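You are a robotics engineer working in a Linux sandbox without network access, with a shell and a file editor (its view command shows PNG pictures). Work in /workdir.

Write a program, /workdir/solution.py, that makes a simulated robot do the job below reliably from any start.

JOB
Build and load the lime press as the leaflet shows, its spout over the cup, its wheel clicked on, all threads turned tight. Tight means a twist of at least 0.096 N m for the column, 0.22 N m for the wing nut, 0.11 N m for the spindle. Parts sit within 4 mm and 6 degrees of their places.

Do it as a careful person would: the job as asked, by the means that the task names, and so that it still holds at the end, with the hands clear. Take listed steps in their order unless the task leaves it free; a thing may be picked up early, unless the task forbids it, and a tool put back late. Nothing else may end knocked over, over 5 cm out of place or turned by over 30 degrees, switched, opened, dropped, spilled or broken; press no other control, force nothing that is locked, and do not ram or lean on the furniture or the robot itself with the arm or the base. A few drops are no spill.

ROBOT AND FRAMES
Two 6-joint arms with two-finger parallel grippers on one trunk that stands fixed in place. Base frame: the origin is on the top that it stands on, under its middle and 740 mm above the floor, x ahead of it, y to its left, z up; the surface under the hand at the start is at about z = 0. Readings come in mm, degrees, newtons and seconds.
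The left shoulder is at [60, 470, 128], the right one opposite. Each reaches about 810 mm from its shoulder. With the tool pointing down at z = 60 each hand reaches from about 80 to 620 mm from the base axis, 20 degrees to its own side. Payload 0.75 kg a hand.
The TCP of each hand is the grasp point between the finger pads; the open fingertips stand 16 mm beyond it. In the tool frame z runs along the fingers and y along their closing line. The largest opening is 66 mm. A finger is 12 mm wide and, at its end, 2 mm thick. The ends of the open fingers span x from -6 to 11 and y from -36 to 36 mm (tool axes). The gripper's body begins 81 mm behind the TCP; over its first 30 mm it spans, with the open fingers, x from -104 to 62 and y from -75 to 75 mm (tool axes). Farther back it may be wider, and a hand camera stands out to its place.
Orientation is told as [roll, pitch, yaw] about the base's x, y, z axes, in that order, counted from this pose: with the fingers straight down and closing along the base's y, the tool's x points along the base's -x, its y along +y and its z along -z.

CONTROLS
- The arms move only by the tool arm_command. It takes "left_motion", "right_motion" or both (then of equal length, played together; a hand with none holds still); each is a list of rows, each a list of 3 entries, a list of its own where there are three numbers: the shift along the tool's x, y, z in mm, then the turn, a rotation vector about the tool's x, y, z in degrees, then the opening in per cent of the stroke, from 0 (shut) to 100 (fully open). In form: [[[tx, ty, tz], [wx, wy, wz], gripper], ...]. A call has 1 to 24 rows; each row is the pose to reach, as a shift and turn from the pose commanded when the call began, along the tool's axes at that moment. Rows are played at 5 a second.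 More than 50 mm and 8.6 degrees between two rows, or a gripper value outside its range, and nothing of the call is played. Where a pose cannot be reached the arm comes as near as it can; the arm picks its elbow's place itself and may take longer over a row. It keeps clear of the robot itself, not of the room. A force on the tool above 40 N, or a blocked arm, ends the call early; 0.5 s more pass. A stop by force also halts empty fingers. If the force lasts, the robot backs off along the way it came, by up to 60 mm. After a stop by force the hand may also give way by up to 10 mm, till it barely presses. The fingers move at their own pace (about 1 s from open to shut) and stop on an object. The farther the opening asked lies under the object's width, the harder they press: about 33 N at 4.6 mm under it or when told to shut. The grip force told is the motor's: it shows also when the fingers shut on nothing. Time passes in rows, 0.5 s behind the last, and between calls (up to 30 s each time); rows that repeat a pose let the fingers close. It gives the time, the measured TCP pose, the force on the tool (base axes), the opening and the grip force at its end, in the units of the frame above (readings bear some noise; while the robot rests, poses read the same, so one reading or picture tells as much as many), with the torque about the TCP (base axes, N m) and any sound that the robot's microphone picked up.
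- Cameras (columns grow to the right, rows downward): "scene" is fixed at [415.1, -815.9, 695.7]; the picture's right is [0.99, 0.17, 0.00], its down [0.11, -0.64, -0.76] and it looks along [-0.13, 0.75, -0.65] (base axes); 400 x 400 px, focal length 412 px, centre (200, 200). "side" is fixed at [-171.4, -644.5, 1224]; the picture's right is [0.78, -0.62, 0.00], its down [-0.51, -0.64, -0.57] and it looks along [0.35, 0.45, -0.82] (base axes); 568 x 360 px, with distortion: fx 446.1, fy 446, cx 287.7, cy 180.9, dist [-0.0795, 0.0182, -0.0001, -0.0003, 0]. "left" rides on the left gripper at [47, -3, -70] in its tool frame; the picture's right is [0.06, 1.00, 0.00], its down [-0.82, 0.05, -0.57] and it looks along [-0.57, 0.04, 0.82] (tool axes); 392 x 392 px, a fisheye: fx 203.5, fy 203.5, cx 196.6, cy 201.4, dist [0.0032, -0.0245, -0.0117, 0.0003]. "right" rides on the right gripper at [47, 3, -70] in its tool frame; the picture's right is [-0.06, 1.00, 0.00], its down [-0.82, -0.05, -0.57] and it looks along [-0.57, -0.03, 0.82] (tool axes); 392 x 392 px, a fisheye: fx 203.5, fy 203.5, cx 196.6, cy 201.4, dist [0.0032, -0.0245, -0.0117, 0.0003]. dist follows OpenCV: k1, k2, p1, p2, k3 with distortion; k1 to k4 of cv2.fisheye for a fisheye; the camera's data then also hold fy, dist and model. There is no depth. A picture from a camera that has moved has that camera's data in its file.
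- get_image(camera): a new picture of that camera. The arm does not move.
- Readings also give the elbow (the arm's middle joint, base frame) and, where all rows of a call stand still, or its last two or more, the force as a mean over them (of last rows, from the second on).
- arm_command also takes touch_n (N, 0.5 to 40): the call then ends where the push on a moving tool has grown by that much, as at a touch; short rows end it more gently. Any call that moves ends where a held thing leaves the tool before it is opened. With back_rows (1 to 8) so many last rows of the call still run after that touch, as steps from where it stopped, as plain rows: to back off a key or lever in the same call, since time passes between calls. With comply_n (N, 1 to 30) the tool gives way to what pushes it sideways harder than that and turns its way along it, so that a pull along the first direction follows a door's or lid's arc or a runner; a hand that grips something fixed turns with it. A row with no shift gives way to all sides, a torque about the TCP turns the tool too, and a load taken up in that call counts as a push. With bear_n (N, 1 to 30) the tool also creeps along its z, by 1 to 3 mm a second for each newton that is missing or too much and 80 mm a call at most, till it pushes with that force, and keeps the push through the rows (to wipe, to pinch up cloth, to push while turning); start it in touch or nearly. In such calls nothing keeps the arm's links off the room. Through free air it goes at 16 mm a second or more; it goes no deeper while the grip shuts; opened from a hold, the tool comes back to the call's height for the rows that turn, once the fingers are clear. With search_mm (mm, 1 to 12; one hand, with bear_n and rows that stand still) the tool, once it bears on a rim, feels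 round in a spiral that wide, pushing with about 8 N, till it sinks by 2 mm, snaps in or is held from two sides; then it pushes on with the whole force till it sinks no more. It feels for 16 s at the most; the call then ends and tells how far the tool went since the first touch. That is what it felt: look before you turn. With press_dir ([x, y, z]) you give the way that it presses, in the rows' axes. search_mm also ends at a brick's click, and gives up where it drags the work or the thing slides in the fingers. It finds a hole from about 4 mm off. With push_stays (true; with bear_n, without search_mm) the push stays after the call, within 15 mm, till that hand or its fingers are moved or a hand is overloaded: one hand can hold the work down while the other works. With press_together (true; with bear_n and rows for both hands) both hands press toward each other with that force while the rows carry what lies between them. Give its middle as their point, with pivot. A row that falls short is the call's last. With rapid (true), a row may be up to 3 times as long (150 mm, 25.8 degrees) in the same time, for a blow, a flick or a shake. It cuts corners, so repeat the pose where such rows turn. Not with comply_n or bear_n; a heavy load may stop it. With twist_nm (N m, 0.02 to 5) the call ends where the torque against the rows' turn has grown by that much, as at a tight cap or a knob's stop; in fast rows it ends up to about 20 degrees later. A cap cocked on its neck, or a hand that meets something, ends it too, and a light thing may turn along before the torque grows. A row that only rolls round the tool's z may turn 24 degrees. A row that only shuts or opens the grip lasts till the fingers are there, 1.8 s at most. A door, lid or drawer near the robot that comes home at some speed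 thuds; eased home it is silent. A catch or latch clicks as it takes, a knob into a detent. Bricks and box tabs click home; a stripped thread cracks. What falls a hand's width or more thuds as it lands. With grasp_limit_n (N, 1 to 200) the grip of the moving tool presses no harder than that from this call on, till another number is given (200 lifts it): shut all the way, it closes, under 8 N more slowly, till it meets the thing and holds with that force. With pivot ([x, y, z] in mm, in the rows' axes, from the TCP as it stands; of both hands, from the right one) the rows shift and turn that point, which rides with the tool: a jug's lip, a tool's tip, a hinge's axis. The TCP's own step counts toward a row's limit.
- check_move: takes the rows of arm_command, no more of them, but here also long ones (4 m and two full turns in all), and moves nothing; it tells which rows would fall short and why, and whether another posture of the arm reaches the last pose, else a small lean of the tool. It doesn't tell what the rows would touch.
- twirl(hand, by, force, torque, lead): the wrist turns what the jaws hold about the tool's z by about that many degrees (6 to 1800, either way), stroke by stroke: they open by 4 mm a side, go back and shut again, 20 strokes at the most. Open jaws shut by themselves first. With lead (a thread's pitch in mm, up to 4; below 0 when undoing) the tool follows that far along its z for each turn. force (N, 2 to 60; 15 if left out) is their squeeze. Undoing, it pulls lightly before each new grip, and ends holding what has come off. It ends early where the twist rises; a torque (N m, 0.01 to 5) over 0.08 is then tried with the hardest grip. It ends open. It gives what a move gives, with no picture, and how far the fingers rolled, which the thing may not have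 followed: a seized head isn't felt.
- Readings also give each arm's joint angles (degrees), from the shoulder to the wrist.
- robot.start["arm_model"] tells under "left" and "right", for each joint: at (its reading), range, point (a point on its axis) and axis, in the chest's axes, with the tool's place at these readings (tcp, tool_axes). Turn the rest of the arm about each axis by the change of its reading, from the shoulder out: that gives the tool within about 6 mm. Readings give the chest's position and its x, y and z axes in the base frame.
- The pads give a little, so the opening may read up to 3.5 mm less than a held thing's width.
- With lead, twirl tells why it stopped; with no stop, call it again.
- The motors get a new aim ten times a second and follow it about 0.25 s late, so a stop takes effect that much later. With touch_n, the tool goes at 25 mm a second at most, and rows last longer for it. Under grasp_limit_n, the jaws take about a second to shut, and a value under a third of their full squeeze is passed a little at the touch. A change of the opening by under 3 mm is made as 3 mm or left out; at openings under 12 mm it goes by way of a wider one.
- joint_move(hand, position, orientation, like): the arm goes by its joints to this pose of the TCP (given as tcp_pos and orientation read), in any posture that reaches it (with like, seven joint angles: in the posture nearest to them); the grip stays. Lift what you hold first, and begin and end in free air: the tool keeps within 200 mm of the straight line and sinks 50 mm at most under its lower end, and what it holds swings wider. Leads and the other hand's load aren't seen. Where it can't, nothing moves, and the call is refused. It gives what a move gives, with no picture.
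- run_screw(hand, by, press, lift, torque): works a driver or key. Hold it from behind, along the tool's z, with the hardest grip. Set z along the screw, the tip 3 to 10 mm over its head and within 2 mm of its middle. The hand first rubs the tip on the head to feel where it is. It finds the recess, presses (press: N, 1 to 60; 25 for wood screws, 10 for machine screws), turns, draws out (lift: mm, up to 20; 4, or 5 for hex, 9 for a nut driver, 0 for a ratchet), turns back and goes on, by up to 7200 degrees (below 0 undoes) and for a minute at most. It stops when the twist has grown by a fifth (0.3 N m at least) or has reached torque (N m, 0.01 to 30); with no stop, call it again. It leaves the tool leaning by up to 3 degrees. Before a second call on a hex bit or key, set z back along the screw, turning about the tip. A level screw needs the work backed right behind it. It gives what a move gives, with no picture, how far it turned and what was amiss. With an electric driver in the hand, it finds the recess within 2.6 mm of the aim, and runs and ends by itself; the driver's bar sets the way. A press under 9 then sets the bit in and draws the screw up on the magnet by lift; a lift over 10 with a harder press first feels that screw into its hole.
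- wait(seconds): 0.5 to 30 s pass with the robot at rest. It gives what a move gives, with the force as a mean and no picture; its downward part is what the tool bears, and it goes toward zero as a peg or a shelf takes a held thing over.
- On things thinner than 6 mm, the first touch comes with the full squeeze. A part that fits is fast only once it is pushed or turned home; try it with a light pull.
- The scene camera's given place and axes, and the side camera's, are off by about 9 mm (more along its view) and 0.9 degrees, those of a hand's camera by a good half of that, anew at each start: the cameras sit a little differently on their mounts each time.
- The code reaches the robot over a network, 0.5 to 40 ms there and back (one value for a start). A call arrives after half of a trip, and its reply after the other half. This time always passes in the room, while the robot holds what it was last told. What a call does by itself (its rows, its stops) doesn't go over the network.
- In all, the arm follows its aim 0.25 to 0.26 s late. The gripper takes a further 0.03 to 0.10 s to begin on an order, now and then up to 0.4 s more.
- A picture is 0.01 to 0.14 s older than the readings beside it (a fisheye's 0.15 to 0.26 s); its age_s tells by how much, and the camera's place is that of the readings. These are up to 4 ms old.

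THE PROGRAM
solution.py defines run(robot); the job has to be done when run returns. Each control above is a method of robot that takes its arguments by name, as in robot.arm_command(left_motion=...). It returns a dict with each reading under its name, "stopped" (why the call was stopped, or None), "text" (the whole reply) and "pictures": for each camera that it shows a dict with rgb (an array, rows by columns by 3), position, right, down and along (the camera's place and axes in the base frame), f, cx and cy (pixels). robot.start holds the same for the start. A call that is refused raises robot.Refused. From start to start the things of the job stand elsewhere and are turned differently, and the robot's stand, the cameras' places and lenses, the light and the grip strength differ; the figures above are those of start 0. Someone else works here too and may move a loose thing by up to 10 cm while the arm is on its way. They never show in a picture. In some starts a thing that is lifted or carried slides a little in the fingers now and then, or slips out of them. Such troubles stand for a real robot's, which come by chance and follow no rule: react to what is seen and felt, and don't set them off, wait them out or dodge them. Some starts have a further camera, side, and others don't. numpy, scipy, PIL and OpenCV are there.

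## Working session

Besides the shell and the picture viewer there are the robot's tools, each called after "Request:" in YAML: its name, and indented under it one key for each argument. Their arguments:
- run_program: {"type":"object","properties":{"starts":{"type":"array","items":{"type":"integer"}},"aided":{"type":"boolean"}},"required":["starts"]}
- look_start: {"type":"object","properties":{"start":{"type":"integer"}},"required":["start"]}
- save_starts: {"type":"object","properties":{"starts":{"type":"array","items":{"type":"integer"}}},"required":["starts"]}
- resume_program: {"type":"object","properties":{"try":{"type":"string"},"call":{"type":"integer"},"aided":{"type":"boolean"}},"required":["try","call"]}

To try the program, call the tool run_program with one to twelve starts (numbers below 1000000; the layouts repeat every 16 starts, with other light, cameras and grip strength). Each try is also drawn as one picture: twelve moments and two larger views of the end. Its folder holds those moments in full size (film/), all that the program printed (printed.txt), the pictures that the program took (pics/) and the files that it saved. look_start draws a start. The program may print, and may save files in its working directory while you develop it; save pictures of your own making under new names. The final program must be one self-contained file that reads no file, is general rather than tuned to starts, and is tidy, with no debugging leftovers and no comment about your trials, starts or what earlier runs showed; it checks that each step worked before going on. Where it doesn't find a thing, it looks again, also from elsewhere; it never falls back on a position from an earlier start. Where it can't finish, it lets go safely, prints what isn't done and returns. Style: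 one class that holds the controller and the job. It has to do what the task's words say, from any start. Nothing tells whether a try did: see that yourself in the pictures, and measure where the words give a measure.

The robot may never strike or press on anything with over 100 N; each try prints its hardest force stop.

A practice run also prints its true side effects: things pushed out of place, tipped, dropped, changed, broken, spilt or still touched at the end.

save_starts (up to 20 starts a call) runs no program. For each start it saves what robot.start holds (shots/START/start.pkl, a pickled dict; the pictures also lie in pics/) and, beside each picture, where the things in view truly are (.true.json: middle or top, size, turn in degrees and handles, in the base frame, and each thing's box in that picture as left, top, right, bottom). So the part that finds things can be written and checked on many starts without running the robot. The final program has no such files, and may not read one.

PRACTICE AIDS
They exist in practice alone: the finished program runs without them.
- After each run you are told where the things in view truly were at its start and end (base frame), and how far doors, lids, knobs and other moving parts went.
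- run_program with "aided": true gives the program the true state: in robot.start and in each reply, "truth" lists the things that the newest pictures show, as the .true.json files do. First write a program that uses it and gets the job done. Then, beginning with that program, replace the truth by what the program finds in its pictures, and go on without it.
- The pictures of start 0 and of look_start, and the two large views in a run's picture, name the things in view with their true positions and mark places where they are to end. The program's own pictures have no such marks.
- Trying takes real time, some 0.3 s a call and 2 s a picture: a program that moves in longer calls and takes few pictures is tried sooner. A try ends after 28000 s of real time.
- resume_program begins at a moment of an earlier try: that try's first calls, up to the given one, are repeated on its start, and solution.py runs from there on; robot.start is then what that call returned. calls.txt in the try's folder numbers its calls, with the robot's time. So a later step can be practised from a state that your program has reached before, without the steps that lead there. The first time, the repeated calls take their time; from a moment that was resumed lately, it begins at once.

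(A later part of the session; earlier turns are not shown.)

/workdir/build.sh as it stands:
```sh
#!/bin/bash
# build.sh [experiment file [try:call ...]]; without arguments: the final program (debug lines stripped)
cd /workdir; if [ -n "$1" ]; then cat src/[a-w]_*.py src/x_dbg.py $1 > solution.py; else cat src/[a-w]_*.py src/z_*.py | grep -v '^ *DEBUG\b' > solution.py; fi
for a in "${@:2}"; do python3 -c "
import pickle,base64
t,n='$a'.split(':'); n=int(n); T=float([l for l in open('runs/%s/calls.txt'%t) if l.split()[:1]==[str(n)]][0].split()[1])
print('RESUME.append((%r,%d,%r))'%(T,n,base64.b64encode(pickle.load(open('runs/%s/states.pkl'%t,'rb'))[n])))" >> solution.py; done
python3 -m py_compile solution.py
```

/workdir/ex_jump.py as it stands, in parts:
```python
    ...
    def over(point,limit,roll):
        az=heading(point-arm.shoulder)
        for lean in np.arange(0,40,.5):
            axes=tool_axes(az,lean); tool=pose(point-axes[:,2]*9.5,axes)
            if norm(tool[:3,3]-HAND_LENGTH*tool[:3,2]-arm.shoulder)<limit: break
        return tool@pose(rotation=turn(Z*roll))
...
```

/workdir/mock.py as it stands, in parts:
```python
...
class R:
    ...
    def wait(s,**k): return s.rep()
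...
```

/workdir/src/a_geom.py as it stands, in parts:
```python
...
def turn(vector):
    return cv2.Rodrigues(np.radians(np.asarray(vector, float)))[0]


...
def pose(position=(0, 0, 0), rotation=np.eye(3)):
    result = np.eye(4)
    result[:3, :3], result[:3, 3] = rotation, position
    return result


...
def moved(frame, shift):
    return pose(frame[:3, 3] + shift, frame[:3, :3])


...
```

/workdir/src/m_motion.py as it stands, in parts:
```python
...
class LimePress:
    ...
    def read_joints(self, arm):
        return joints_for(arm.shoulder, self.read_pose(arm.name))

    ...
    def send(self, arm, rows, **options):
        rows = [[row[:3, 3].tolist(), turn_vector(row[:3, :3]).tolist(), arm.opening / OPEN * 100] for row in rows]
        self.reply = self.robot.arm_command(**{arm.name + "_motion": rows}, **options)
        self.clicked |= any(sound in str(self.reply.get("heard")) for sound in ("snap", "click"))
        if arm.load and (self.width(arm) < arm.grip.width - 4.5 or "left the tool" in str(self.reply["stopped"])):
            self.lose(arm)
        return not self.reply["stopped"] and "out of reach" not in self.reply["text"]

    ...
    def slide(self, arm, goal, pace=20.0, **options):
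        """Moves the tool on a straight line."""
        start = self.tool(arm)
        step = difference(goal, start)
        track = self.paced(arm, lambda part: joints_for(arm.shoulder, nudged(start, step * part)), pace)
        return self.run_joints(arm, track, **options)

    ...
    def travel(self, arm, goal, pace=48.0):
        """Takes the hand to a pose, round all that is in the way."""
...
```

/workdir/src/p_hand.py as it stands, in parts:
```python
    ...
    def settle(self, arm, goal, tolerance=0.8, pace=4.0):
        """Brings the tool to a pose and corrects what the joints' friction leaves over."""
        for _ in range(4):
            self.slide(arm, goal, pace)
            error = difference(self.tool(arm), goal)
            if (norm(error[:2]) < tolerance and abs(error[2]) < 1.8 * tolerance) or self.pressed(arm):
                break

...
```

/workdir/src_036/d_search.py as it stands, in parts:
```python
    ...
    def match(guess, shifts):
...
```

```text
truly, at the start (base frame, mm): red press base middle [356.0, -80.0, 30.0], turned -90.0 degrees; blue juice cup middle [267.0, 311.0, 23.0], turned 94.0 degrees; juice pan middle [496.0, 308.0, 18.0], turned 164.0 degrees; black drain disc middle [368.0, 299.0, 13.0], turned 130.0 degrees; steel basket middle [463.0, 201.0, 41.0], turned 96.0 degrees; lime slice middle [276.0, 173.0, 16.0], turned 90.0 degrees; lime slice middle [276.0, 98.0, 16.0], turned 130.0 degrees; wooden plunger middle [363.0, 115.0, 38.0], turned -90.0 degrees; red crossbar middle [401.0, -340.0, 31.0], turned -86.0 degrees; washer middle [330.0, -257.0, 22.0], turned -86.0 degrees; washer middle [270.0, -261.0, 22.0], turned -86.0 degrees; column middle [465.0, -250.0, 94.0], turned -86.0 degrees; wing nut middle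 [335.0, -325.0, 20.0], turned -86.0 degrees; column middle [469.0, -310.0, 94.0], turned -86.0 degrees; wing nut middle [275.0, -329.0, 20.0], turned -86.0 degrees; spindle middle [475.0, -357.0, 22.0], turned 7.0 degrees
truly, at the end (base frame, mm): red press base middle [356.0, -80.0, 30.0], turned -90.0 degrees; blue juice cup middle [309.0, -79.0, 36.0], turned -24.0 degrees; juice pan middle [370.0, -80.0, 66.0], turned -90.0 degrees; black drain disc middle [379.0, -81.0, 67.0], turned 1.0 degrees; steel basket middle [380.0, -80.0, 94.0], turned 113.0 degrees; lime slice middle [380.0, -82.0, 77.0], turned 56.0 degrees; lime slice middle [380.0, -83.0, 89.0], turned 108.0 degrees; wooden plunger middle [381.0, -80.0, 123.0], turned -104.0 degrees; red crossbar middle [378.0, -80.0, 165.0], turned -89.0 degrees; washer middle [377.0, -150.0, 170.0], turned -148.0 degrees; washer middle [378.0, -9.0, 170.0], turned -66.0 degrees; column middle [378.0, -10.0, 102.0], turned -61.0 degrees; wing nut middle [378.0, -150.0, 181.0], turned -55.0 degrees; column middle [378.0, -150.0, 102.0], turned -54.0 degrees; wing nut middle [378.0, -10.0, 181.0], turned -127.0 degrees; spindle middle [378.0, -80.0, 191.0], turned -162.0 degrees
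UE click_on wheel  [([356.0, -80.0, 30.0], -90.0, 0)]
== mark 1907 t=2386 wall=3297 wheel
                                                                                                                                                                                                                                                                                                                                                                                                                                                                                                                                                                                                                                                                                                                                                                                                                                                                                                                                                                                                                                                                                                                                                                                                                                                                                                                                                                                                                                                                                                                                                                                                                                                                                                                                                                                                                                                                                                                                                                                                                                                                                                                                                                                                                                                                                                                                                                                                      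                                                                                          
ALL DONE

start 65: the program ran to its end; ended at 2421 s after 1793 calls; force stops 0; side effects: none; picture: runs/037_start65/film.png
truly, at the start (base frame, mm): red press base middle [356.0, -30.0, 30.0], turned -90.0 degrees; blue juice cup middle [185.0, 343.0, 18.0], turned -59.0 degrees; juice pan middle [503.0, 354.0, 19.0], turned -152.0 degrees; black drain disc middle [394.0, 328.0, 14.0], turned -32.0 degrees; steel basket middle [493.0, 156.0, 41.0], turned -82.0 degrees; lime slice middle [254.0, 371.0, 6.0], turned -82.0 degrees; lime slice middle [276.0, 148.0, 16.0], turned 130.0 degrees; wooden plunger middle [363.0, 165.0, 38.0], turned -90.0 degrees; red crossbar middle [401.0, -285.0, 31.0], turned -90.0 degrees; washer middle [336.0, -197.0, 22.0], turned -90.0 degrees; washer middle [276.0, -197.0, 22.0], turned -90.0 degrees; column middle [471.0, -200.0, 94.0], turned -90.0 degrees; wing nut middle [515.0, -272.0, 9.0], turned 1.0 degrees; column middle [471.0, -260.0, 94.0], turned -90.0 degrees; wing nut middle [232.0, -394.0, 11.0], turned 102.0 degrees; spindle middle [457.0, -131.0, 12.0], turned 102.0 degrees
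truly, at the end (base frame, mm): red press base middle [356.0, -30.0, 30.0], turned -91.0 degrees; blue juice cup middle [310.0, -30.0, 36.0], turned -48.0 degrees; juice pan middle [370.0, -28.0, 66.0], turned -91.0 degrees; black drain disc middle [379.0, -29.0, 67.0], turned -68.0 degrees; steel basket middle [379.0, -30.0, 94.0], turned -113.0 degrees; lime slice middle [379.0, -28.0, 89.0], turned 48.0 degrees; wooden plunger middle [379.0, -32.0, 123.0], turned -111.0 degrees; red crossbar middle [378.0, -30.0, 165.0], turned -90.0 degrees; washer middle [378.0, -100.0, 170.0], turned -120.0 degrees; column middle [379.0, 40.0, 102.0], turned -78.0 degrees; wing nut middle [378.0, -100.0, 181.0], turned 39.0 degrees; column middle [378.0, -100.0, 102.0], turned -76.0 degrees; wing nut middle [379.0, 40.0, 181.0], turned 136.0 degrees; spindle middle [378.0, -30.0, 191.0], turned 96.0 degrees; black hand wheel middle [378.0, -30.0, 229.0], turned -6.0 degrees; brown parts board middle [371.0, -286.0, 20.0], turned -90.0 degrees
, 21.0], -94.0, 0) [([356.0, -30.0, 30.0], -91.0, 0)]
== mark 1792 t=2417 wall=3241 wheel
                                                                                                                                                                                                                                                                                                                                                                                                                                                                                                                                                                                                                                                                                                                                                                                                                                                                                                                                                                                                                                                                                                                                                                                                                                                                                                          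                                                                                                                                                                                                                                                                                                                                                                                                                                                                                                                                                                                                                                                                                                                                                                                                                                                                                                                                                                                                                                                                                                                                                                                      
ALL DONE

start 67: the program ran to its end; ended at 1839 s after 1353 calls; force stops 0; side effects: none; picture: runs/037_start67/film.png
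truly, at the start (base frame, mm): red press base middle [356.0, 20.0, 30.0], turned -90.0 degrees; blue juice cup middle [198.0, 298.0, 18.0], turned 52.0 degrees; juice pan middle [505.0, 312.0, 24.0], turned -29.0 degrees; black drain disc middle [363.0, 336.0, 14.0], turned -91.0 degrees; steel basket middle [470.0, 197.0, 41.0], turned -91.0 degrees; lime slice middle [242.0, 483.0, 6.0], turned 4.0 degrees; lime slice middle [290.0, 188.0, 16.0], turned 129.0 degrees; wooden plunger middle [377.0, 204.0, 38.0], turned -91.0 degrees; red crossbar middle [401.0, -235.0, 31.0], turned -90.0 degrees; washer middle [336.0, -147.0, 22.0], turned -90.0 degrees; washer middle [276.0, -147.0, 22.0], turned -90.0 degrees; column middle [471.0, -150.0, 94.0], turned -90.0 degrees; wing nut middle [336.0, -215.0, 20.0], turned -90.0 degrees; column middle [471.0, -210.0, 94.0], turned -90.0 degrees; wing nut middle [276.0, -215.0, 20.0], turned -90.0 degrees; spindle middle [492.0, -356.0, 19.0], turned -125.0 degrees
truly, at the end (base frame, mm): red press base middle [367.0, 20.0, 30.0], turned -83.0 degrees; blue juice cup middle [322.0, 15.0, 36.0], turned 89.0 degrees; juice pan middle [381.0, 22.0, 66.0], turned -84.0 degrees; black drain disc middle [391.0, 23.0, 67.0], turned -114.0 degrees; steel basket middle [390.0, 23.0, 94.0], turned -114.0 degrees; lime slice middle [389.0, 24.0, 77.0], turned -149.0 degrees; wooden plunger middle [391.0, 23.0, 123.0], turned -101.0 degrees; red crossbar middle [390.0, 22.0, 165.0], turned -83.0 degrees; washer middle [381.0, 92.0, 170.0], turned -130.0 degrees; washer middle [398.0, -46.0, 170.0], turned -112.0 degrees; column middle [381.0, 93.0, 102.0], turned -53.0 degrees; wing nut middle [398.0, -46.0, 181.0], turned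 -33.0 degrees; column middle [398.0, -46.0, 102.0], turned -53.0 degrees; wing nut middle [381.0, 92.0, 181.0], turned -88.0 degrees; spindle middle [390.0, 22.0, 191.0], turned -135.0 degrees; black hand wheel middle [390.0, 22.0, 229.0], turned 38.0 degrees
5, 253.0], 41.0, 1) [([367.0, 20.0, 30.0], -83.0, 0)]
== mark 1352 t=1835 wall=2494 wheel
                                                                                                                                                                                                                                                                                                                                                                                                                                                                                                                                                                                                                                                                                                                                                                                                                                                                                                                                                                                                                                                                                                                                                                                                                                                                                                                                                                                                                                                                                                                                                                                                                                                                                                                                                                                                                                                                                                                                                                                                                                                                                                                                 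                                                                                                                                                                                                                                                                                                                                                               
ALL DONE

start 69: the program ran to its end; ended at 2172 s after 1561 calls; force stops 0; side effects: none; picture: runs/037_start69/film.png
truly, at the start (base frame, mm): red press base middle [355.0, 20.0, 30.0], turned -90.0 degrees; blue juice cup middle [219.0, 339.0, 18.0], turned 103.0 degrees; juice pan middle [483.0, 345.0, 24.0], turned 178.0 degrees; black drain disc middle [357.0, 340.0, 14.0], turned -94.0 degrees; steel basket middle [481.0, 173.0, 41.0], turned 82.0 degrees; lime slice middle [270.0, 463.0, 6.0], turned 81.0 degrees; lime slice middle [277.0, 195.0, 16.0], turned 126.0 degrees; wooden plunger middle [365.0, 207.0, 38.0], turned -94.0 degrees; red crossbar middle [401.0, -235.0, 31.0], turned -90.0 degrees; washer middle [336.0, -147.0, 22.0], turned -90.0 degrees; washer middle [276.0, -147.0, 22.0], turned -90.0 degrees; column middle [471.0, -150.0, 94.0], turned -90.0 degrees; wing nut middle [440.0, -308.0, 18.0], turned -87.0 degrees; column middle [471.0, -210.0, 94.0], turned -90.0 degrees; wing nut middle [276.0, -215.0, 20.0], turned -90.0 degrees; spindle middle [402.0, -416.0, 12.0], turned 124.0 degrees
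truly, at the end (base frame, mm): red press base middle [356.0, 20.0, 30.0], turned -90.0 degrees; blue juice cup middle [310.0, 20.0, 36.0], turned 113.0 degrees; juice pan middle [370.0, 19.0, 66.0], turned -88.0 degrees; black drain disc middle [378.0, 20.0, 67.0], turned -136.0 degrees; steel basket middle [378.0, 20.0, 94.0], turned 48.0 degrees; lime slice middle [380.0, 19.0, 89.0], turned 24.0 degrees; lime slice middle [378.0, 18.0, 77.0], turned 113.0 degrees; wooden plunger middle [377.0, 19.0, 123.0], turned -111.0 degrees; red crossbar middle [379.0, 21.0, 165.0], turned -90.0 degrees; washer middle [378.0, -49.0, 170.0], turned -44.0 degrees; washer middle [379.0, 90.0, 170.0], turned 5.0 degrees; column middle [378.0, 90.0, 102.0], turned -63.0 degrees; wing nut middle [378.0, 90.0, 181.0], turned -38.0 degrees; column middle [378.0, -50.0, 102.0], turned -62.0 degrees; wing nut middle [378.0, -50.0, 181.0], turned -150.0 degrees; spindle middle [379.0, 21.0, 191.0], turned -75.0 degrees
RUE click_on wheel  [([356.0, 20.0, 30.0], -90.0, 0)]
== mark 1560 t=2169 wall=3055 wheel
                                                                                                                                                                                                                                                                                                                                                                                                                                                                                                                                                                                                                                                                                                                                                                                                                                                                                                                                                                                                                                                                                                                                                                                                                                                                                                                                          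                                                                                                                                                                                                                                                                                                                                                                                                                                                                                                                                                                                                                                                                                                                                                                                                                                                                                                                                                                                                                                                                                                                                                      
ALL DONE

start 72: the program ran to its end; ended at 1967 s after 1434 calls; force stops 0; side effects: none; picture: runs/037_start72/film.png
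truly, at the start (base frame, mm): red press base middle [355.0, 20.0, 30.0], turned -90.0 degrees; blue juice cup middle [266.0, 416.0, 18.0], turned 77.0 degrees; juice pan middle [521.0, 360.0, 18.0], turned 106.0 degrees; black drain disc middle [335.0, 366.0, 14.0], turned -90.0 degrees; steel basket middle [478.0, 226.0, 41.0], turned -164.0 degrees; lime slice middle [160.0, 298.0, 6.0], turned -79.0 degrees; lime slice middle [269.0, 194.0, 16.0], turned 131.0 degrees; wooden plunger middle [356.0, 212.0, 38.0], turned -89.0 degrees; red crossbar middle [409.0, -250.0, 31.0], turned -94.0 degrees; washer middle [350.0, -157.0, 22.0], turned -94.0 degrees; washer middle [290.0, -153.0, 22.0], turned -94.0 degrees; column middle [485.0, -169.0, 94.0], turned -94.0 degrees; wing nut middle [346.0, -225.0, 20.0], turned -94.0 degrees; column middle [481.0, -229.0, 94.0], turned -94.0 degrees; wing nut middle [286.0, -221.0, 20.0], turned -94.0 degrees; spindle middle [411.0, -375.0, 19.0], turned -30.0 degrees
truly, at the end (base frame, mm): red press base middle [356.0, 20.0, 30.0], turned -90.0 degrees; blue juice cup middle [309.0, 19.0, 36.0], turned 63.0 degrees; juice pan middle [369.0, 22.0, 66.0], turned -91.0 degrees; black drain disc middle [378.0, 22.0, 67.0], turned -136.0 degrees; steel basket middle [379.0, 21.0, 94.0], turned 167.0 degrees; lime slice middle [380.0, 22.0, 89.0], turned -79.0 degrees; lime slice middle [381.0, 22.0, 77.0], turned 101.0 degrees; wooden plunger middle [379.0, 20.0, 123.0], turned -103.0 degrees; red crossbar middle [379.0, 20.0, 165.0], turned -90.0 degrees; washer middle [379.0, 90.0, 170.0], turned 160.0 degrees; washer middle [379.0, -50.0, 170.0], turned -89.0 degrees; column middle [379.0, 90.0, 102.0], turned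 -61.0 degrees; wing nut middle [379.0, 90.0, 181.0], turned -38.0 degrees; column middle [378.0, -50.0, 102.0], turned -72.0 degrees; wing nut middle [378.0, -50.0, 181.0], turned -131.0 degrees; spindle middle [379.0, 20.0, 191.0], turned -113.0 degrees
RUE click_on wheel  [([356.0, 20.0, 30.0], -90.0, 0)]
== mark 1433 t=1962 wall=2681 wheel
                                                                                                                                                                                                                                                                                                                                                                                                                                                                                                                                                                                                                                                                                                                                                                                                                                                                                                                                                                                                                                                                                                                                                                                                                                                                                                                                                                                                                                                                                                                                                                                                                                                                                                                                                                                                                                                                                                                                                                                                                                                                                                                                      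                                                                                                                                                                                                                                                                                                                                                          
ALL DONE

start 76: the program ran to its end; ended at 1991 s after 1554 calls; force stops 0; side effects: none; picture: runs/037_start76/film.png
truly, at the start (base frame, mm): red press base middle [306.0, -30.0, 30.0], turned -90.0 degrees; blue juice cup middle [178.0, 389.0, 18.0], turned 44.0 degrees; juice pan middle [436.0, 301.0, 24.0], turned 24.0 degrees; black drain disc middle [292.0, 334.0, 14.0], turned -4.0 degrees; steel basket middle [428.0, 186.0, 41.0], turned 17.0 degrees; lime slice middle [115.0, 243.0, 6.0], turned -149.0 degrees; lime slice middle [226.0, 148.0, 16.0], turned 130.0 degrees; wooden plunger middle [313.0, 165.0, 38.0], turned -90.0 degrees; red crossbar middle [351.0, -285.0, 31.0], turned -90.0 degrees; washer middle [286.0, -197.0, 22.0], turned -90.0 degrees; washer middle [226.0, -197.0, 22.0], turned -90.0 degrees; column middle [421.0, -200.0, 94.0], turned -90.0 degrees; wing nut middle [325.0, -418.0, 8.0], turned -62.0 degrees; column middle [421.0, -260.0, 94.0], turned -90.0 degrees; wing nut middle [173.0, -399.0, 8.0], turned -157.0 degrees; spindle middle [460.0, -383.0, 16.0], turned 72.0 degrees
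truly, at the end (base frame, mm): red press base middle [306.0, -30.0, 30.0], turned -90.0 degrees; blue juice cup middle [261.0, -29.0, 36.0], turned 42.0 degrees; juice pan middle [319.0, -29.0, 66.0], turned -89.0 degrees; black drain disc middle [328.0, -29.0, 67.0], turned -33.0 degrees; steel basket middle [329.0, -30.0, 94.0], turned -3.0 degrees; lime slice middle [330.0, -28.0, 89.0], turned -133.0 degrees; lime slice middle [328.0, -28.0, 77.0], turned 129.0 degrees; wooden plunger middle [330.0, -31.0, 123.0], turned -92.0 degrees; red crossbar middle [329.0, -30.0, 165.0], turned -90.0 degrees; washer middle [328.0, 40.0, 170.0], turned -38.0 degrees; washer middle [328.0, -99.0, 170.0], turned -106.0 degrees; column middle [328.0, 40.0, 102.0], turned -63.0 degrees; wing nut middle [328.0, 40.0, 181.0], turned 145.0 degrees; column middle [328.0, -100.0, 102.0], turned -62.0 degrees; wing nut middle [328.0, -100.0, 181.0], turned 142.0 degrees; spindle middle [329.0, -30.0, 191.0], turned -66.0 degrees
UE click_on wheel  [([306.0, -30.0, 30.0], -90.0, 0)]
== mark 1553 t=1987 wall=2689 wheel
                                                                                                                                                                                                                                                                                                                                                                                                                                                                                                                                                                                                                                                                                                                                                                                                                                                                                                                                                                                                                                                                                                                                                                                                                                                                                                                             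                                                                                                                                                                                                                                                                                                                                                                                                                                                                                                                                                                                                                                                                                                                                                                                                                                                                                                                                                                                                                                                                                                                                                                   
ALL DONE

start 77: the program ran to its end; ended at 1809 s after 1351 calls; force stops 0; side effects: none; picture: runs/037_start77/film.png
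truly, at the start (base frame, mm): red press base middle [356.0, 20.0, 30.0], turned -90.0 degrees; blue juice cup middle [172.0, 323.0, 18.0], turned -125.0 degrees; juice pan middle [469.0, 292.0, 24.0], turned -86.0 degrees; black drain disc middle [355.0, 367.0, 14.0], turned 9.0 degrees; steel basket middle [452.0, 204.0, 41.0], turned -89.0 degrees; lime slice middle [249.0, 366.0, 16.0], turned 170.0 degrees; lime slice middle [272.0, 189.0, 16.0], turned 131.0 degrees; wooden plunger middle [359.0, 208.0, 38.0], turned -89.0 degrees; red crossbar middle [401.0, -235.0, 31.0], turned -90.0 degrees; washer middle [336.0, -147.0, 22.0], turned -90.0 degrees; washer middle [276.0, -147.0, 22.0], turned -90.0 degrees; column middle [471.0, -150.0, 94.0], turned -90.0 degrees; wing nut middle [336.0, -215.0, 20.0], turned -90.0 degrees; column middle [471.0, -210.0, 94.0], turned -90.0 degrees; wing nut middle [198.0, -313.0, 8.0], turned 52.0 degrees; spindle middle [421.0, -89.0, 12.0], turned 89.0 degrees
truly, at the end (base frame, mm): red press base middle [355.0, 20.0, 30.0], turned -90.0 degrees; blue juice cup middle [310.0, 20.0, 36.0], turned -96.0 degrees; juice pan middle [369.0, 21.0, 66.0], turned -90.0 degrees; black drain disc middle [378.0, 22.0, 67.0], turned -33.0 degrees; steel basket middle [378.0, 21.0, 94.0], turned -122.0 degrees; lime slice middle [377.0, 21.0, 89.0], turned 140.0 degrees; lime slice middle [378.0, 20.0, 77.0], turned 120.0 degrees; wooden plunger middle [379.0, 20.0, 123.0], turned -104.0 degrees; red crossbar middle [378.0, 21.0, 165.0], turned -90.0 degrees; washer middle [378.0, 90.0, 170.0], turned -152.0 degrees; washer middle [378.0, -50.0, 170.0], turned -104.0 degrees; column middle [378.0, 90.0, 102.0], turned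 -61.0 degrees; wing nut middle [378.0, -50.0, 181.0], turned -98.0 degrees; column middle [378.0, -50.0, 102.0], turned -83.0 degrees; wing nut middle [378.0, 90.0, 181.0], turned 125.0 degrees; spindle middle [378.0, 21.0, 191.0], turned 87.0 degrees
0, 230.0], 48.0, 0) [([355.0, 20.0, 30.0], -90.0, 0)]
== mark 1350 t=1805 wall=2562 wheel
                                                                                                                                                                                                                                                                                                                                                                                                                                                                                                                                                                                                                                                                                                                                                                                                                                                                                                                                                                                                                                                                                                                                                                                                                                                                                                                                                                                                                                                                                                                                                                                                                                                                                                                                                                                                                                                                                                                                                                                                                                                                                                                                         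                                                                                                                                                                                                                                                                                                                                                       
ALL DONE
```

```bash
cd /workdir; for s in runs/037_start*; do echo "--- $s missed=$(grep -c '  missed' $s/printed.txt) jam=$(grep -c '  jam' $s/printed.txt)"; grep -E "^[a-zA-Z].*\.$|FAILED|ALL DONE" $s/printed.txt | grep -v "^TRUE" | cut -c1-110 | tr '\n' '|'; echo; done
```

```text
--- runs/037_start65 missed=10 jam=0
the nut is not in the fingers.|the spindle does not go into its place.|the spindle is not on its thread.|ALL DONE|
--- runs/037_start67 missed=4 jam=0
the press is not where it was.|ALL DONE|
--- runs/037_start68 missed=15 jam=0
the basket does not sit in its place.|the column has swivelled in the fingers.|the washer has been moved.|the nut does not go into its place.|the spindle does not go into its place.|the spindle does not go into its place.|the spindle cannot be brought over its place.|the spindle cannot be brought over its place.|the spindle is not on its thread.|ALL DONE|
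--- runs/037_start69 missed=0 jam=0
the pan has slipped out of the fingers.|the washer has swivelled in the fingers.|the nut has slipped out of the fingers.|the nut does not go into its place.|the wheel has slipped out of the fingers.|ALL DONE|
--- runs/037_start71 missed=3 jam=0
the column cannot be brought over its place.|the column has swivelled in the fingers.|the crossbar does not sit in its place.|the washer has swivelled in the fingers.|the spindle does not go into its place.|ALL DONE|
--- runs/037_start72 missed=2 jam=0
the lime is not where it was seen.|the column has swivelled in the fingers.|ALL DONE|
--- runs/037_start74 missed=0 jam=1
the disc does not go into its place.|the disc does not sit in its place.|the disc is not to be found.|the disc is not to be found.|FAILED the disc cannot be fitted|
--- runs/037_start76 missed=0 jam=0
the nut has slipped out of the fingers.|the right arm has been stopped on its way.|ALL DONE|
--- runs/037_start77 missed=0 jam=0
ALL DONE|
--- runs/037_start78 missed=5 jam=0
the disc does not go into its place.|the nut is not on its thread.|no hand can take the nut to its place.|no hand can take the nut to its place.|no hand can take the nut to its place.|no hand can take the nut to its place.|no hand can take the nut to its place.|no hand can take the nut to its place.|FAILED the nut cannot be fitted|
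--- runs/037_start84 missed=3 jam=0
the column has swivelled in the fingers.|ALL DONE|
--- runs/037_start94 missed=11 jam=0
the column has swivelled in the fingers.|the spindle is not in the fingers.|ALL DONE|
```

```bash
cd /workdir && awk '/mark.*pan/{c++} c>=2' runs/037_start74/printed.txt | head -50 | cut -c1-190
```

```text
== mark 165 t=242 wall=399 pan
  measure disc [324.8 295.3  13.2] [-0.0, 0.35, 0.94] support 0.92 colour 0.92
  plan disc left lean -30 w 50.6 cost 28
  last look 0.90 0.91 [-0.  -0.1  0.3 -0.   0.  -0. ] [ 0.1 -0.1  0.2 -0.  -0.1  0. ]
  grasp [ 0.3 -0.7  0.  -0.1  0.   0.1] w 49.3 f 33.1 [2.2, -1.3, 5.5]
  hold 0.78 151 [ 0.   0.  -1.2 -0.2  0.6 -0.1]
  poke [0. 0. 0.] at [-0.8  0.4  9.5] reached -1.7 [-1.0, 1.0, 7.0]
  poke [-0.  -0.  -1.7] at [ 0.1  0.4 11.3] reached 0.2 [0.8, 0.1, 9.5]
  poke [ 1.1  0.6 -1.7] at [-0.7  0.3  9.9] reached -0.9 [-0.4, 0.7, 7.9]
  poke [-0.   1.3 -1.7] at [-0.6 -1.4 14.8] reached -1.0 [-0.3, 1.5, 8.2]
  poke [-1.1  0.6 -1.7] at [-0.  -0.9 12.7] reached -1.5 [1.7, 0.6, 7.4]
  poke [-1.1 -0.7 -1.7] at [ 0.1 -0.3 10.2] reached -0.2 [-0.1, 0.4, 8.0]
  poke [-0.  -1.3 -1.7] at [ 0.8  0.2 11.1] reached 1.5 [-2.1, 5.3, 11.2]
  poke [ 1.1 -0.7 -1.7] at [-0.5  0.3 10.8] reached 0.3 [-1.2, 4.2, 11.0]
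the disc does not go into its place.
  hold 0.81 149 [-0.4 -0.2  0.5  0.   0.7  0.1]
  poke [0. 0. 0.] at [-0.4  0.7  6.5] reached -4.3 [0.9, -0.2, 9.2]
  poke [-4.5  0.   0. ] at [ 0.2  0.4 11.4] reached -0.3 [2.0, -1.4, 7.0]
  poke [-0.  -0.  -0.3] at [ 0.3  0.3 11.4] reached -2.1 [0.5, 1.7, 4.8]
  poke [ 1.1  0.6 -0.3] at [0.9 0.8 9.1] reached -3.2 [-0.1, 1.0, 8.7]
  poke [-0.   1.3 -0.3] at [-0.1 -0.2 10.6] reached -3.4 [-0.2, 1.1, 4.5]
  poke [-1.1  0.6 -0.3] at [-0.4 -0.3 10.6] reached -3.1 [-0.9, 1.4, 2.6]
  poke [-1.1 -0.7 -0.3] at [-1.  -0.2 10.1] reached -1.7 [-0.6, 1.3, 9.1]
  poke [-0.  -1.3 -0.3] at [ 1.9 -1.2 13.5] reached -1.7 [-1.1, 3.3, 8.4]
  poke [ 1.1 -0.7 -0.3] at [ 0.8 -0.  12.6] reached -2.0 [-0.2, 1.0, 9.5]
  poke [ 1.3  2.2 -0.3] at [ 0.3  0.2 10.5] reached -3.5 [1.0, -1.6, 7.5]
  jam 51.5 54.1
  inspect disc 0.18 0.31 [3.5 7.9] [  9.1 -12.1  12.1   7.7   0. ]
the disc does not sit in its place.
  measure disc [391.4 -67.9  55.1] [-0.3, -0.01, 0.95] support 0.57 colour 0.86
  inspect pan 0.52 0.54 [-1.   0.6] [ 1.2  0.3 -0.3  0.2  5.6]
  measure disc [393.2 -74.   50.7] [-0.13, -0.21, 0.97] support 0.69 colour 0.62
  measure disc [392.  -71.   57.7] [0.04, -0.26, 0.96] support 0.42 colour 0.63
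  measure disc [ 258.5 -263.1    4.5] [0.0, 0.0, 1.0] support 0.86 colour 0.13
  measure disc [ 374.7 -246.4   -3.8] [0.0, 0.0, 1.0] support 1.00 colour 0.15
  measure disc [ 303.9 -324.5    6.5] [0.0, -0.0, 1.0] support 0.09 colour 0.00
  measure disc [ 175.2 -436.8   33.8] [-0.25, -0.03, 0.97] support 0.44 colour 0.75
  measure disc [ 187.6 -429.    41.5] [0.25, -0.13, 0.96] support 0.17 colour 0.00
  measure disc [  26.5 -288.7   14.2] [0.0, -0.1, 0.99] support 0.24 colour 0.78
  measure disc [ -26.4 -310.4   -4.5] [-0.2, -0.2, 0.96] support 0.20 colour 1.00
  measure disc [ 300.1 -337.9   26.6] [0.0, 0.0, 1.0] support 0.07 colour 0.00
  measure disc [  89.  -359.5    8.3] [-0.01, -0.29, 0.96] support 0.53 colour 0.63
  measure disc [  74.5 -343.6   12.8] [0.0, -0.0, 1.0] support 0.05 colour 0.01
  measure disc [ 259.5 -300.5    6. ] [-0.0, -0.28, 0.96] support 0.16 colour 0.00
  measure disc [ 247.8 -458.7   24.4] [0.0, 0.0, 1.0] support 0.53 colour 0.61
  measure disc [ 248.  -446.1   26.6] [0.16, 0.19, 0.97] support 0.13 colour 0.00
  measure disc [ 155.9 -276.9    8.2] [-0.3, 0.0, 0.96] support 0.15 colour 0.16
  measure disc [ -10.6 -256.4   24. ] [-0.0, 0.0, 1.0] support 0.04 colour 0.00
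  measure disc [  78.7 -372.5   23. ] [0.15, -0.3, 0.94] support 0.41 colour 0.87
  measure disc [ 129.9 -342.2   23.9] [-0.28, 0.01, 0.96] support 0.53 colour 0.61
```

```bash
cd /workdir && awk '/mark.*washer/{c++} c>=2' runs/037_start78/printed.txt | head -70 | cut -c1-190
```

```text
== mark 836 t=1126 wall=1385 washer
  measure nut [ 334.6 -324.7   23.8] [-0.0, 0.0, 1.0] support 0.74 colour 0.90
  plan nut right lean 20 w 15.6 cost 11
  last look 0.77 0.83 [ 0.2  0.1 -0.3  0.3 -0.2  0. ] [ 0.1 -0.  -0.1  0.1 -0.  -0.1]
  grasp [-0.5  0.1 -0.4  0.2 -0.1  0.1] w 14.9 f 30.5 [1.6, -0.6, 5.0]
  hold 0.61 76 [-0.3 -0.1  0.9  0.3  3.1  0.1]
  poke [0. 0. 0.] at [ 0.5 -0.5 15.7] reached -5.0 [2.4, 3.5, 6.0]
  poke [-3.9  2.2  0. ] at [-0.3 -0.3 16.4] reached 1.6 [-1.0, -0.6, 7.9]
  poke [-0.6 -0.8  1.6] at [ 2.   0.7 18. ] reached -6.6 [1.4, 0.1, 2.8]
  wind nut right lean 9.0 start -5 friction 0.02
    regrip [ 0.2 -0.2  1.1] [-0.7 -0.3 -3.4]
  stroke 0 gone 165 left 6.9 M 0.05 w 15.0 [2.3 0.5 4.6] ([24.0, 68.0, 196.0], 76.0, 16)
    regrip [ 1.2 -0.6  1. ] [-1.3  0.9 -0.8]
  missed 13.2 [-1.3  0.9 -0.8]
  [904 1215s] heard: thud
    regrip [ 0.5  0.6 -0.2] [ 1.5  1.2 -2.8]
  missed 11.2 [ 1.5  1.2 -2.8]
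    regrip [-1.9  0.7 -0.9] [-1.1  1.4 -3.3]
  missed 11.2 [-1.1  1.4 -3.3]
    regrip [ 0.  -0.5  1.3] [-0.3 -0.5  3.8]
  missed 11.2 [-0.3 -0.5  3.8]
    regrip [-0.3 -0.  -0.8] [ 0.6  1.1 -2.7]
  missed 11.2 [ 0.6  1.1 -2.7]
the nut is not on its thread.
  measure nut [373.3  -8.9 179. ] [-0.04, 0.07, 1.0] support 0.40 colour 0.00
  measure nut [ 485.  -212.4    3.7] [-0.0, 0.0, 1.0] support 0.44 colour 0.09
  measure nut [ 478.6 -200.4   30.5] [0.0, 0.0, 1.0] support 0.36 colour 0.05
  measure nut [ 72.9 102.4  10.3] [0.0, 0.0, 1.0] support 0.00 colour 0.00
  measure nut [102.6  -8.   15.4] [-0.16, -0.17, 0.97] support 0.03 colour 0.00
  measure nut [ 67.9 102.3  10.3] [0.0, 0.0, 1.0] support 0.00 colour 0.00
  measure nut [421.5 -51.9  26.6] [0.77, -0.39, -0.5] support 0.49 colour 0.82
  measure nut [423.7 -51.1  27.9] [0.68, -0.57, -0.45] support 0.56 colour 0.93
  measure nut [425.4 -53.4  29.8] [0.71, -0.47, -0.52] support 0.59 colour 0.94
no hand can take the nut to its place.
  measure nut [424.1 -51.5  28.3] [0.69, -0.55, -0.48] support 0.61 colour 0.95
  measure nut [423.8 -51.6  28.8] [0.57, -0.52, -0.63] support 0.59 colour 0.90
no hand can take the nut to its place.
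  measure nut [424.  -51.6  28.2] [0.73, -0.52, -0.45] support 0.62 colour 0.93
  measure nut [425.3 -53.   29.4] [0.73, -0.49, -0.48] support 0.62 colour 0.95
no hand can take the nut to its place.
  measure nut [425.6 -53.2  29.5] [0.74, -0.5, -0.45] support 0.63 colour 0.95
  measure nut [426.2 -54.2  30.3] [0.75, -0.5, -0.43] support 0.60 colour 0.92
no hand can take the nut to its place.
  measure nut [426.5 -54.1  30.4] [0.76, -0.48, -0.43] support 0.63 colour 0.93
  measure nut [425.5 -53.5  30. ] [0.76, -0.49, -0.43] support 0.58 colour 0.93
no hand can take the nut to its place.
  measure nut [424.8 -52.3  28.8] [0.74, -0.52, -0.43] support 0.63 colour 0.95
  measure nut [424.  -51.3  28. ] [0.68, -0.55, -0.5] support 0.61 colour 0.94
no hand can take the nut to its place.
                                                                                                                                                                                              
FAILED the nut cannot be fitted
```

```bash
cd /workdir && cat > t79.py <<'E'
import glob,re,collections,sys,numpy as np
np.set_printoptions(precision=1,suppress=True,linewidth=200)
v=lambda s:np.array(s.replace(',',' ').split(),float)
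for run in sys.argv[1:]:
  S=collections.defaultdict(lambda:collections.defaultdict(list))
  for f in sorted(glob.glob('runs/%s_start*/printed.txt'%run)):
    key=None
    for l in open(f):
        m=re.match(r'  wind (\w+) (\w+) lean ([\d.]+)',l)
        if m: key=(m.group(1),'far' if float(m.group(3))>3.5 else 'near'); S[key]['n'].append(1)
        m=re.match(r'    regrip \[(.*?)\] \[(.*?)\]',l)
        if m: S[key]['before'].append(v(m.group(1))); S[key]['after'].append(v(m.group(2)))
        m=re.match(r'  stroke \d+ gone \S+ left \S+ M \S+ w \S+ \[(.*?)\]',l)
        if m: S[key]['stroke'].append(v(m.group(1)))
        if l.startswith('  missed'): S[key]['missed'].append(1)
  print('run',run)
  for k in sorted(S):
    d=S[k]; print(' ',k,'n',len(d['n']),'missed',len(d['missed']),*[(x,'mean',np.mean(d[x],0),'sd',np.std(d[x],0),'zq',np.percentile(np.array(d[x])[:,2],[1,10,90,99])) for x in ('before','after','stroke') if d[x]],sep='\n      ' if d['before'] else ' ')
E
python3 t79.py 033 035 037 | sed 's/array//g'
```

```text
run 033
  ('column', 'far') n 1 missed 0 ('stroke', 'mean', ([-1. , -0. , -3.1]), 'sd', ([0.6, 0.5, 2.7]), 'zq', ([-8.3, -5.6,  0.1,  0.6]))
  ('column', 'near') n 17 missed 0 ('stroke', 'mean', ([-1.1,  0.1,  0.1]), 'sd', ([0.9, 0.9, 1.9]), 'zq', ([-5.5, -2. ,  2.2,  4.1]))
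  ('nut', 'far') n 1 missed 2 ('stroke', 'mean', ([-0.1,  1. , -0. ]), 'sd', ([0.7, 0.6, 3. ]), 'zq', ([-4.2, -2.7,  3.8,  6.1]))
  ('nut', 'near') n 17 missed 6 ('stroke', 'mean', ([ 0.3, -0.7,  0.1]), 'sd', ([1.3, 1.2, 1.9]), 'zq', ([-3.5, -2. ,  2.7,  5.4]))
  ('spindle', 'far') n 8 missed 6 ('stroke', 'mean', ([-0.4, -0.1,  0.6]), 'sd', ([0.8, 0.7, 3.7]), 'zq', ([-10.5,  -4.4,   4.7,   8.5]))
  ('spindle', 'near') n 2 missed 0 ('stroke', 'mean', ([-0.3, -0.2,  1.2]), 'sd', ([0.5, 0.4, 1.3]), 'zq', ([-0.9, -0.2,  2.9,  3.2]))
run 035
  ('column', 'far') n 3 missed 0 ('stroke', 'mean', ([-1.7,  0.2, -0.5]), 'sd', ([1.1, 0.8, 3. ]), 'zq', ([-6.5, -4.6,  2.8,  3.5]))
  ('column', 'near') n 19 missed 0 ('stroke', 'mean', ([-1.1,  0.2,  0.2]), 'sd', ([0.9, 1. , 1.6]), 'zq', ([-4.3, -1.6,  2.1,  3.9]))
  ('nut', 'far') n 5 missed 32 ('stroke', 'mean', ([-0.3, -0.1,  0.8]), 'sd', ([0.9, 1.4, 2.7]), 'zq', ([-3.5, -2.6,  4.4,  5.9]))
  ('nut', 'near') n 21 missed 15 ('stroke', 'mean', ([-0.3, -0.7, -0.4]), 'sd', ([1.5, 1.2, 2. ]), 'zq', ([-4. , -2.6,  2. ,  5.6]))
  ('spindle', 'far') n 9 missed 0 ('stroke', 'mean', ([-0.3, -0.2,  0.2]), 'sd', ([0.8, 0.8, 3.1]), 'zq', ([-6.2, -3.4,  4.1,  8.2]))
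  ('spindle', 'near') n 1 missed 0 ('stroke', 'mean', ([-0.1, -0.3,  1.6]), 'sd', ([0.5, 0.4, 1.9]), 'zq', ([-1.1, -0.3,  3.2,  5.8]))
run 037
  ('column', 'far') n 5 missed 0 ('stroke', 'mean', ([-1.9,  0.5, -1. ]), 'sd', ([1. , 0.7, 4. ]), 'zq', ([-10.9,  -5.8,   3.5,   6.8]))
  ('column', 'near') n 17 missed 0 ('stroke', 'mean', ([-1.2,  0.1,  0.2]), 'sd', ([0.7, 0.9, 1.4]), 'zq', ([-3.9, -1.1,  1.7,  4.3]))
 
      ('nut', 'far')
      n
      6
      missed
      33
      ('before', 'mean', ([ 0. ,  0.3, -0.4]), 'sd', ([0.7, 0.8, 2.8]), 'zq', ([-7.1, -3.7,  2.8,  5.7]))
      ('after', 'mean', ([-0.7,  0. , -0.9]), 'sd', ([1.6, 1.4, 3.6]), 'zq', ([-8.6, -4.7,  4.3,  7.9]))
      ('stroke', 'mean', ([ 0. , -0.4,  0.1]), 'sd', ([2.1, 2.3, 2.7]), 'zq', ([-4.7, -2.5,  4.4,  7.4]))
 
      ('nut', 'near')
      n
      16
      missed
      9
      ('before', 'mean', ([ 0. ,  0.1, -0. ]), 'sd', ([0.6, 0.6, 1.9]), 'zq', ([-5.5, -1.8,  1.4,  4.9]))
      ('after', 'mean', ([-0.2, -0.1, -0.2]), 'sd', ([0.8, 0.6, 2.2]), 'zq', ([-5.8, -2.5,  1.9,  5.7]))
      ('stroke', 'mean', ([-0.1, -0.7, -0.2]), 'sd', ([1.4, 1. , 2. ]), 'zq', ([-3.7, -2.3,  1.7,  5.4]))
  ('spindle', 'far') n 10 missed 11 ('stroke', 'mean', ([-0.2, -0.2, -0.2]), 'sd', ([0.8, 0.9, 4.2]), 'zq', ([-11.6,  -4.6,   4.6,   8.4]))
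  ('spindle', 'near') n 2 missed 0 ('stroke', 'mean', ([-0.5,  0.2, -0.1]), 'sd', ([0.7, 0.5, 1.3]), 'zq', ([-2.2, -1.6,  1.1,  2.7]))
```

```bash
cd /workdir && cat > t80.py <<'E'
import glob,re,collections,sys,numpy as np
np.set_printoptions(precision=1,suppress=True,linewidth=200)
v=lambda s:np.array(s.replace(',',' ').split(),float)
for run in sys.argv[1:]:
  S=collections.defaultdict(list); E=collections.defaultdict(list); T=collections.Counter()
  for f in sorted(glob.glob('runs/%s_start*/printed.txt'%run)):
    kind=None; n=0
    for l in open(f):
        m=re.match(r'  plan (\w+)',l)
        if m: kind=m.group(1)
        m=re.match(r'  poke \[(.*?)\] at \[(.*?)\]',l)
        if m: n+=1; E[kind].append(v(m.group(2)))
        if l.startswith('TRUE') and n: S[kind].append(n); n=0
  print('run',run)
  for k in S: print('  %-9s'%k,'pokes',sorted(S[k]),'sd',np.std(E[k],0))
E
python3 t80.py 033 035 037
```

```text
run 033
  cup       pokes [1, 1, 1, 1, 1, 1, 1, 1, 1, 1, 1, 5] sd [0.5 0.5 1.7]
  pan       pokes [1, 1, 1, 1, 1, 1, 1, 1, 1, 1, 3, 4] sd [0.9 1.  3. ]
  disc      pokes [1, 1, 1, 1, 1, 1, 1, 1, 1, 1, 3, 4] sd [0.6 0.7 2.4]
  basket    pokes [1, 1, 1, 1, 1, 1, 1, 1, 1, 1, 1, 1, 1, 1, 1, 1, 1, 2, 2, 2, 3, 3, 3, 4] sd [0.6 0.7 1.2]
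  plunger   pokes [1, 1, 1, 1, 1, 1, 1, 1, 1, 1, 1] sd [0.7 0.7 2.1]
  column    pokes [1, 1, 1, 1, 1, 1, 1, 1, 1, 1, 1, 2, 2, 3, 3, 3, 6, 8] sd [1.  0.9 2. ]
  crossbar  pokes [1, 1, 1, 1, 1, 1, 1, 3, 5] sd [0.6 0.9 1.5]
  washer    pokes [1, 1, 1, 1, 1, 1, 1, 1, 1, 1, 1, 3, 3, 3, 4, 5, 5, 6] sd [0.7 0.7 1.6]
  nut       pokes [1, 1, 1, 1, 1, 1, 1, 2, 2, 3, 3, 3, 4, 4, 5, 6, 6, 7] sd [0.7 0.8 1.5]
  spindle   pokes [2, 2, 2, 2, 2, 2, 2, 2, 4] sd [0.9 0.6 1.8]
  wheel     pokes [1, 1, 1, 1, 1, 1, 1, 1, 1] sd [0.9 0.8 1.4]
run 035
  cup       pokes [1, 1, 1, 1, 1, 1, 1, 1, 1, 1, 1, 3] sd [0.7 0.5 1.9]
  pan       pokes [1, 1, 1, 1, 1, 1, 1, 1, 1, 1, 1, 3] sd [0.7 1.1 1.5]
  disc      pokes [1, 1, 1, 1, 1, 1, 1, 1, 2, 3, 3, 4] sd [0.8 0.9 2.7]
  basket    pokes [1, 1, 1, 1, 1, 1, 1, 1, 1, 1, 1, 1, 1, 1, 2, 2, 2, 2, 3, 3, 3] sd [0.6 0.5 1. ]
  plunger   pokes [1, 1, 1, 1, 1, 1, 1, 1, 1, 1, 1, 1] sd [0.7 1.  1.2]
  column    pokes [1, 1, 1, 1, 1, 1, 1, 1, 1, 1, 1, 1, 1, 1, 1, 1, 1, 1, 2, 2, 3, 7] sd [1.  1.1 1.5]
  crossbar  pokes [1, 1, 1, 1, 1, 1, 1, 1, 2, 2, 4] sd [0.8 0.7 1.8]
  washer    pokes [1, 1, 1, 1, 1, 1, 1, 1, 1, 1, 1, 1, 1, 1, 2, 2, 2, 3, 3, 4, 6, 23] sd [0.5 0.7 1.6]
  nut       pokes [1, 1, 1, 1, 1, 1, 1, 2, 2, 2, 2, 3, 3, 3, 3, 3, 4, 4, 5, 5, 7, 13] sd [0.6 0.8 1.7]
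  spindle   pokes [2, 2, 2, 2, 2, 2, 2, 2, 5, 13] sd [0.5 0.5 1. ]
  wheel     pokes [1, 1, 1, 1, 1, 1, 1, 1, 1, 1] sd [0.8 0.7 2.1]
run 037
  cup       pokes [1, 1, 1, 1, 1, 1, 1, 1, 1, 1, 3, 6] sd [0.5 0.8 1.4]
  pan       pokes [1, 1, 1, 1, 1, 1, 1, 1, 1, 1, 1, 7] sd [0.6 0.8 2.1]
  disc      pokes [1, 1, 1, 1, 1, 1, 1, 1, 3, 4, 10] sd [0.8 1.  2.3]
  basket    pokes [1, 1, 1, 1, 1, 1, 1, 1, 1, 1, 1, 1, 1, 1, 2, 2, 2, 3, 4, 4, 4] sd [0.8 0.7 1.5]
  plunger   pokes [1, 1, 1, 1, 1, 1, 1, 1, 1, 1, 1] sd [0.8 0.6 2.1]
  column    pokes [1, 1, 1, 1, 1, 1, 1, 1, 1, 1, 1, 1, 1, 1, 2, 2, 3, 4, 5, 6, 6, 6] sd [1.  1.2 1.7]
  crossbar  pokes [1, 1, 1, 1, 1, 1, 1, 1, 4, 5, 5] sd [0.8 0.9 2.1]
  washer    pokes [1, 1, 1, 1, 1, 1, 1, 1, 1, 1, 1, 1, 1, 1, 2, 2, 3, 4, 4, 4, 7, 16] sd [0.6 0.6 1.3]
  nut       pokes [1, 1, 1, 1, 1, 1, 1, 1, 1, 1, 1, 2, 3, 3, 3, 3, 3, 4, 11, 11] sd [0.8 0.8 1.8]
  spindle   pokes [2, 2, 2, 2, 2, 2, 3, 10, 16, 52] sd [0.8 0.7 1.1]
  wheel     pokes [1, 1, 1, 1, 1, 1, 1, 1, 1, 1] sd [0.5 0.8 1.6]
```

```bash
cd /workdir && cat ex_jump.py | head -30; cat > ex_wander.py <<'E'
def experiment(c):
    arm=c.arms['right']; rec=[]
    def note(tag):
        r=c.reply; rec.append(dict(tag=tag,q=c.read_joints(arm),j=r['right_joint angles'],p=r['right_tcp_pos'],f=r['right_ft_force'],m=r['right_moment'],t=r['time'],play=arm.play.copy()))
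    def raw(rows,**o): c.send(arm,rows,**o)
    for reach in (599,592,575,530):
        pt=np.array([379.,-10,260 if reach>540 else 250]) if reach>540 else np.array([379.,-150,250])
        c.busy=arm
        goal=c.over(arm,pt,7,-60,reach)
        c.travel(arm,moved(goal,Z*10))
        for rep in range(2):
            c.slide(arm,c.over(arm,pt+Z*10,7,-60,reach),5); c.settle(arm,goal); note('%d settle'%reach)
            for k in range(2): c.reply=c.robot.wait(seconds=1); note('wait')
            for k in range(3): raw([np.eye(4)]); note('still')
            for w in (15,44):
                arm.opening=w; raw([np.eye(4)]); note('grip')
            for k in range(6): raw([pose(rotation=turn(Z*23))]); note('roll+23')
            for k in range(2): raw([np.eye(4)]); note('still')
            raw([pose(rotation=turn(-Z*23*(i+1))) for i in range(6)]); note('roll-138')
            raw([np.eye(4)]); note('still')
            raw([pose(rotation=turn(Z*6*(i+1))) for i in range(23)]); note('roll+138 slow')
            raw([pose(rotation=turn(-Z*6*(i+1))) for i in range(23)]); note('roll-138 slow')
            raw([np.eye(4)]); note('still')
    pickle.dump(rec,open('rec.pkl','wb')); print('ok')
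E
./build.sh ex_wander.py
```

```text
def experiment(c):
    arm=c.arms['right']; c.busy=arm; c.steps(); arm.load=arm.hold=None; arm.opening=10.9
    np.set_printoptions(precision=2)
    def rep(tag,look=True):
        if look: c.look(arm)
        print(tag,c.tool(arm)[:3,3].round(1),c.read_joints(arm),c.width(arm),c.reply['right_ft_force'],*([tr('nut'),tr('base')] if look else []))
    rep('start'); c.grip(arm,44); rep('44'); arm.opening=62; c.send(arm,[pose([0,0,-k]) for k in (2,4,5)]); rep('62')
    for k in range(4): c.roll(arm,-45); rep('roll')
    arm.play=np.zeros(6); c.slide(arm,moved(c.tool(arm),[-10,-15,45]),8); c.park(arm)
    def over(point,limit,roll):
        az=heading(point-arm.shoulder)
        for lean in np.arange(0,40,.5):
            axes=tool_axes(az,lean); tool=pose(point-axes[:,2]*9.5,axes)
            if norm(tool[:3,3]-HAND_LENGTH*tool[:3,2]-arm.shoulder)<limit: break
        return tool@pose(rotation=turn(Z*roll))
    point=arm.shoulder*[1,1,0]+turn(Z*5)@[400,0,182]
    for radius,limit in ((559,599),(559,590),(500,599)):
        point=np.array([378,-10,290.]) if radius>550 else np.array([345,-59,290.]); point[:2]-=unit((point-arm.shoulder)[:2])*(62 if radius>550 else 75)
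        c.travel(arm,over(point+Z*15,limit,-22)); print('limit',limit,'lean',angle(over(point,limit,0)[:3,2],-Z))
        for k in range(6):
            c.slide(arm,over(point+Z*(9 if k%2 else -9),limit,-22),5); c.settle(arm,over(point,limit,-22)); a=c.tool(arm)[:3,3]; q=c.read_joints(arm); play=arm.play.copy()
            c.grip(arm,20); b=c.tool(arm)[:3,3]; c.roll(arm,180); d=c.tool(arm)[:3,3]; q2=c.read_joints(arm); c.grip(arm,60); c.roll(arm,-180); e=c.tool(arm)[:3,3]
            print(' play',play[:5],'grip',(b-a).round(1),'roll',(d-b).round(1),'dq',(q2-q)[:5],'back',(e-d).round(1))
    c.grip(arm,20); c.roll(arm,180,twist_nm=0.02); say(c)
```

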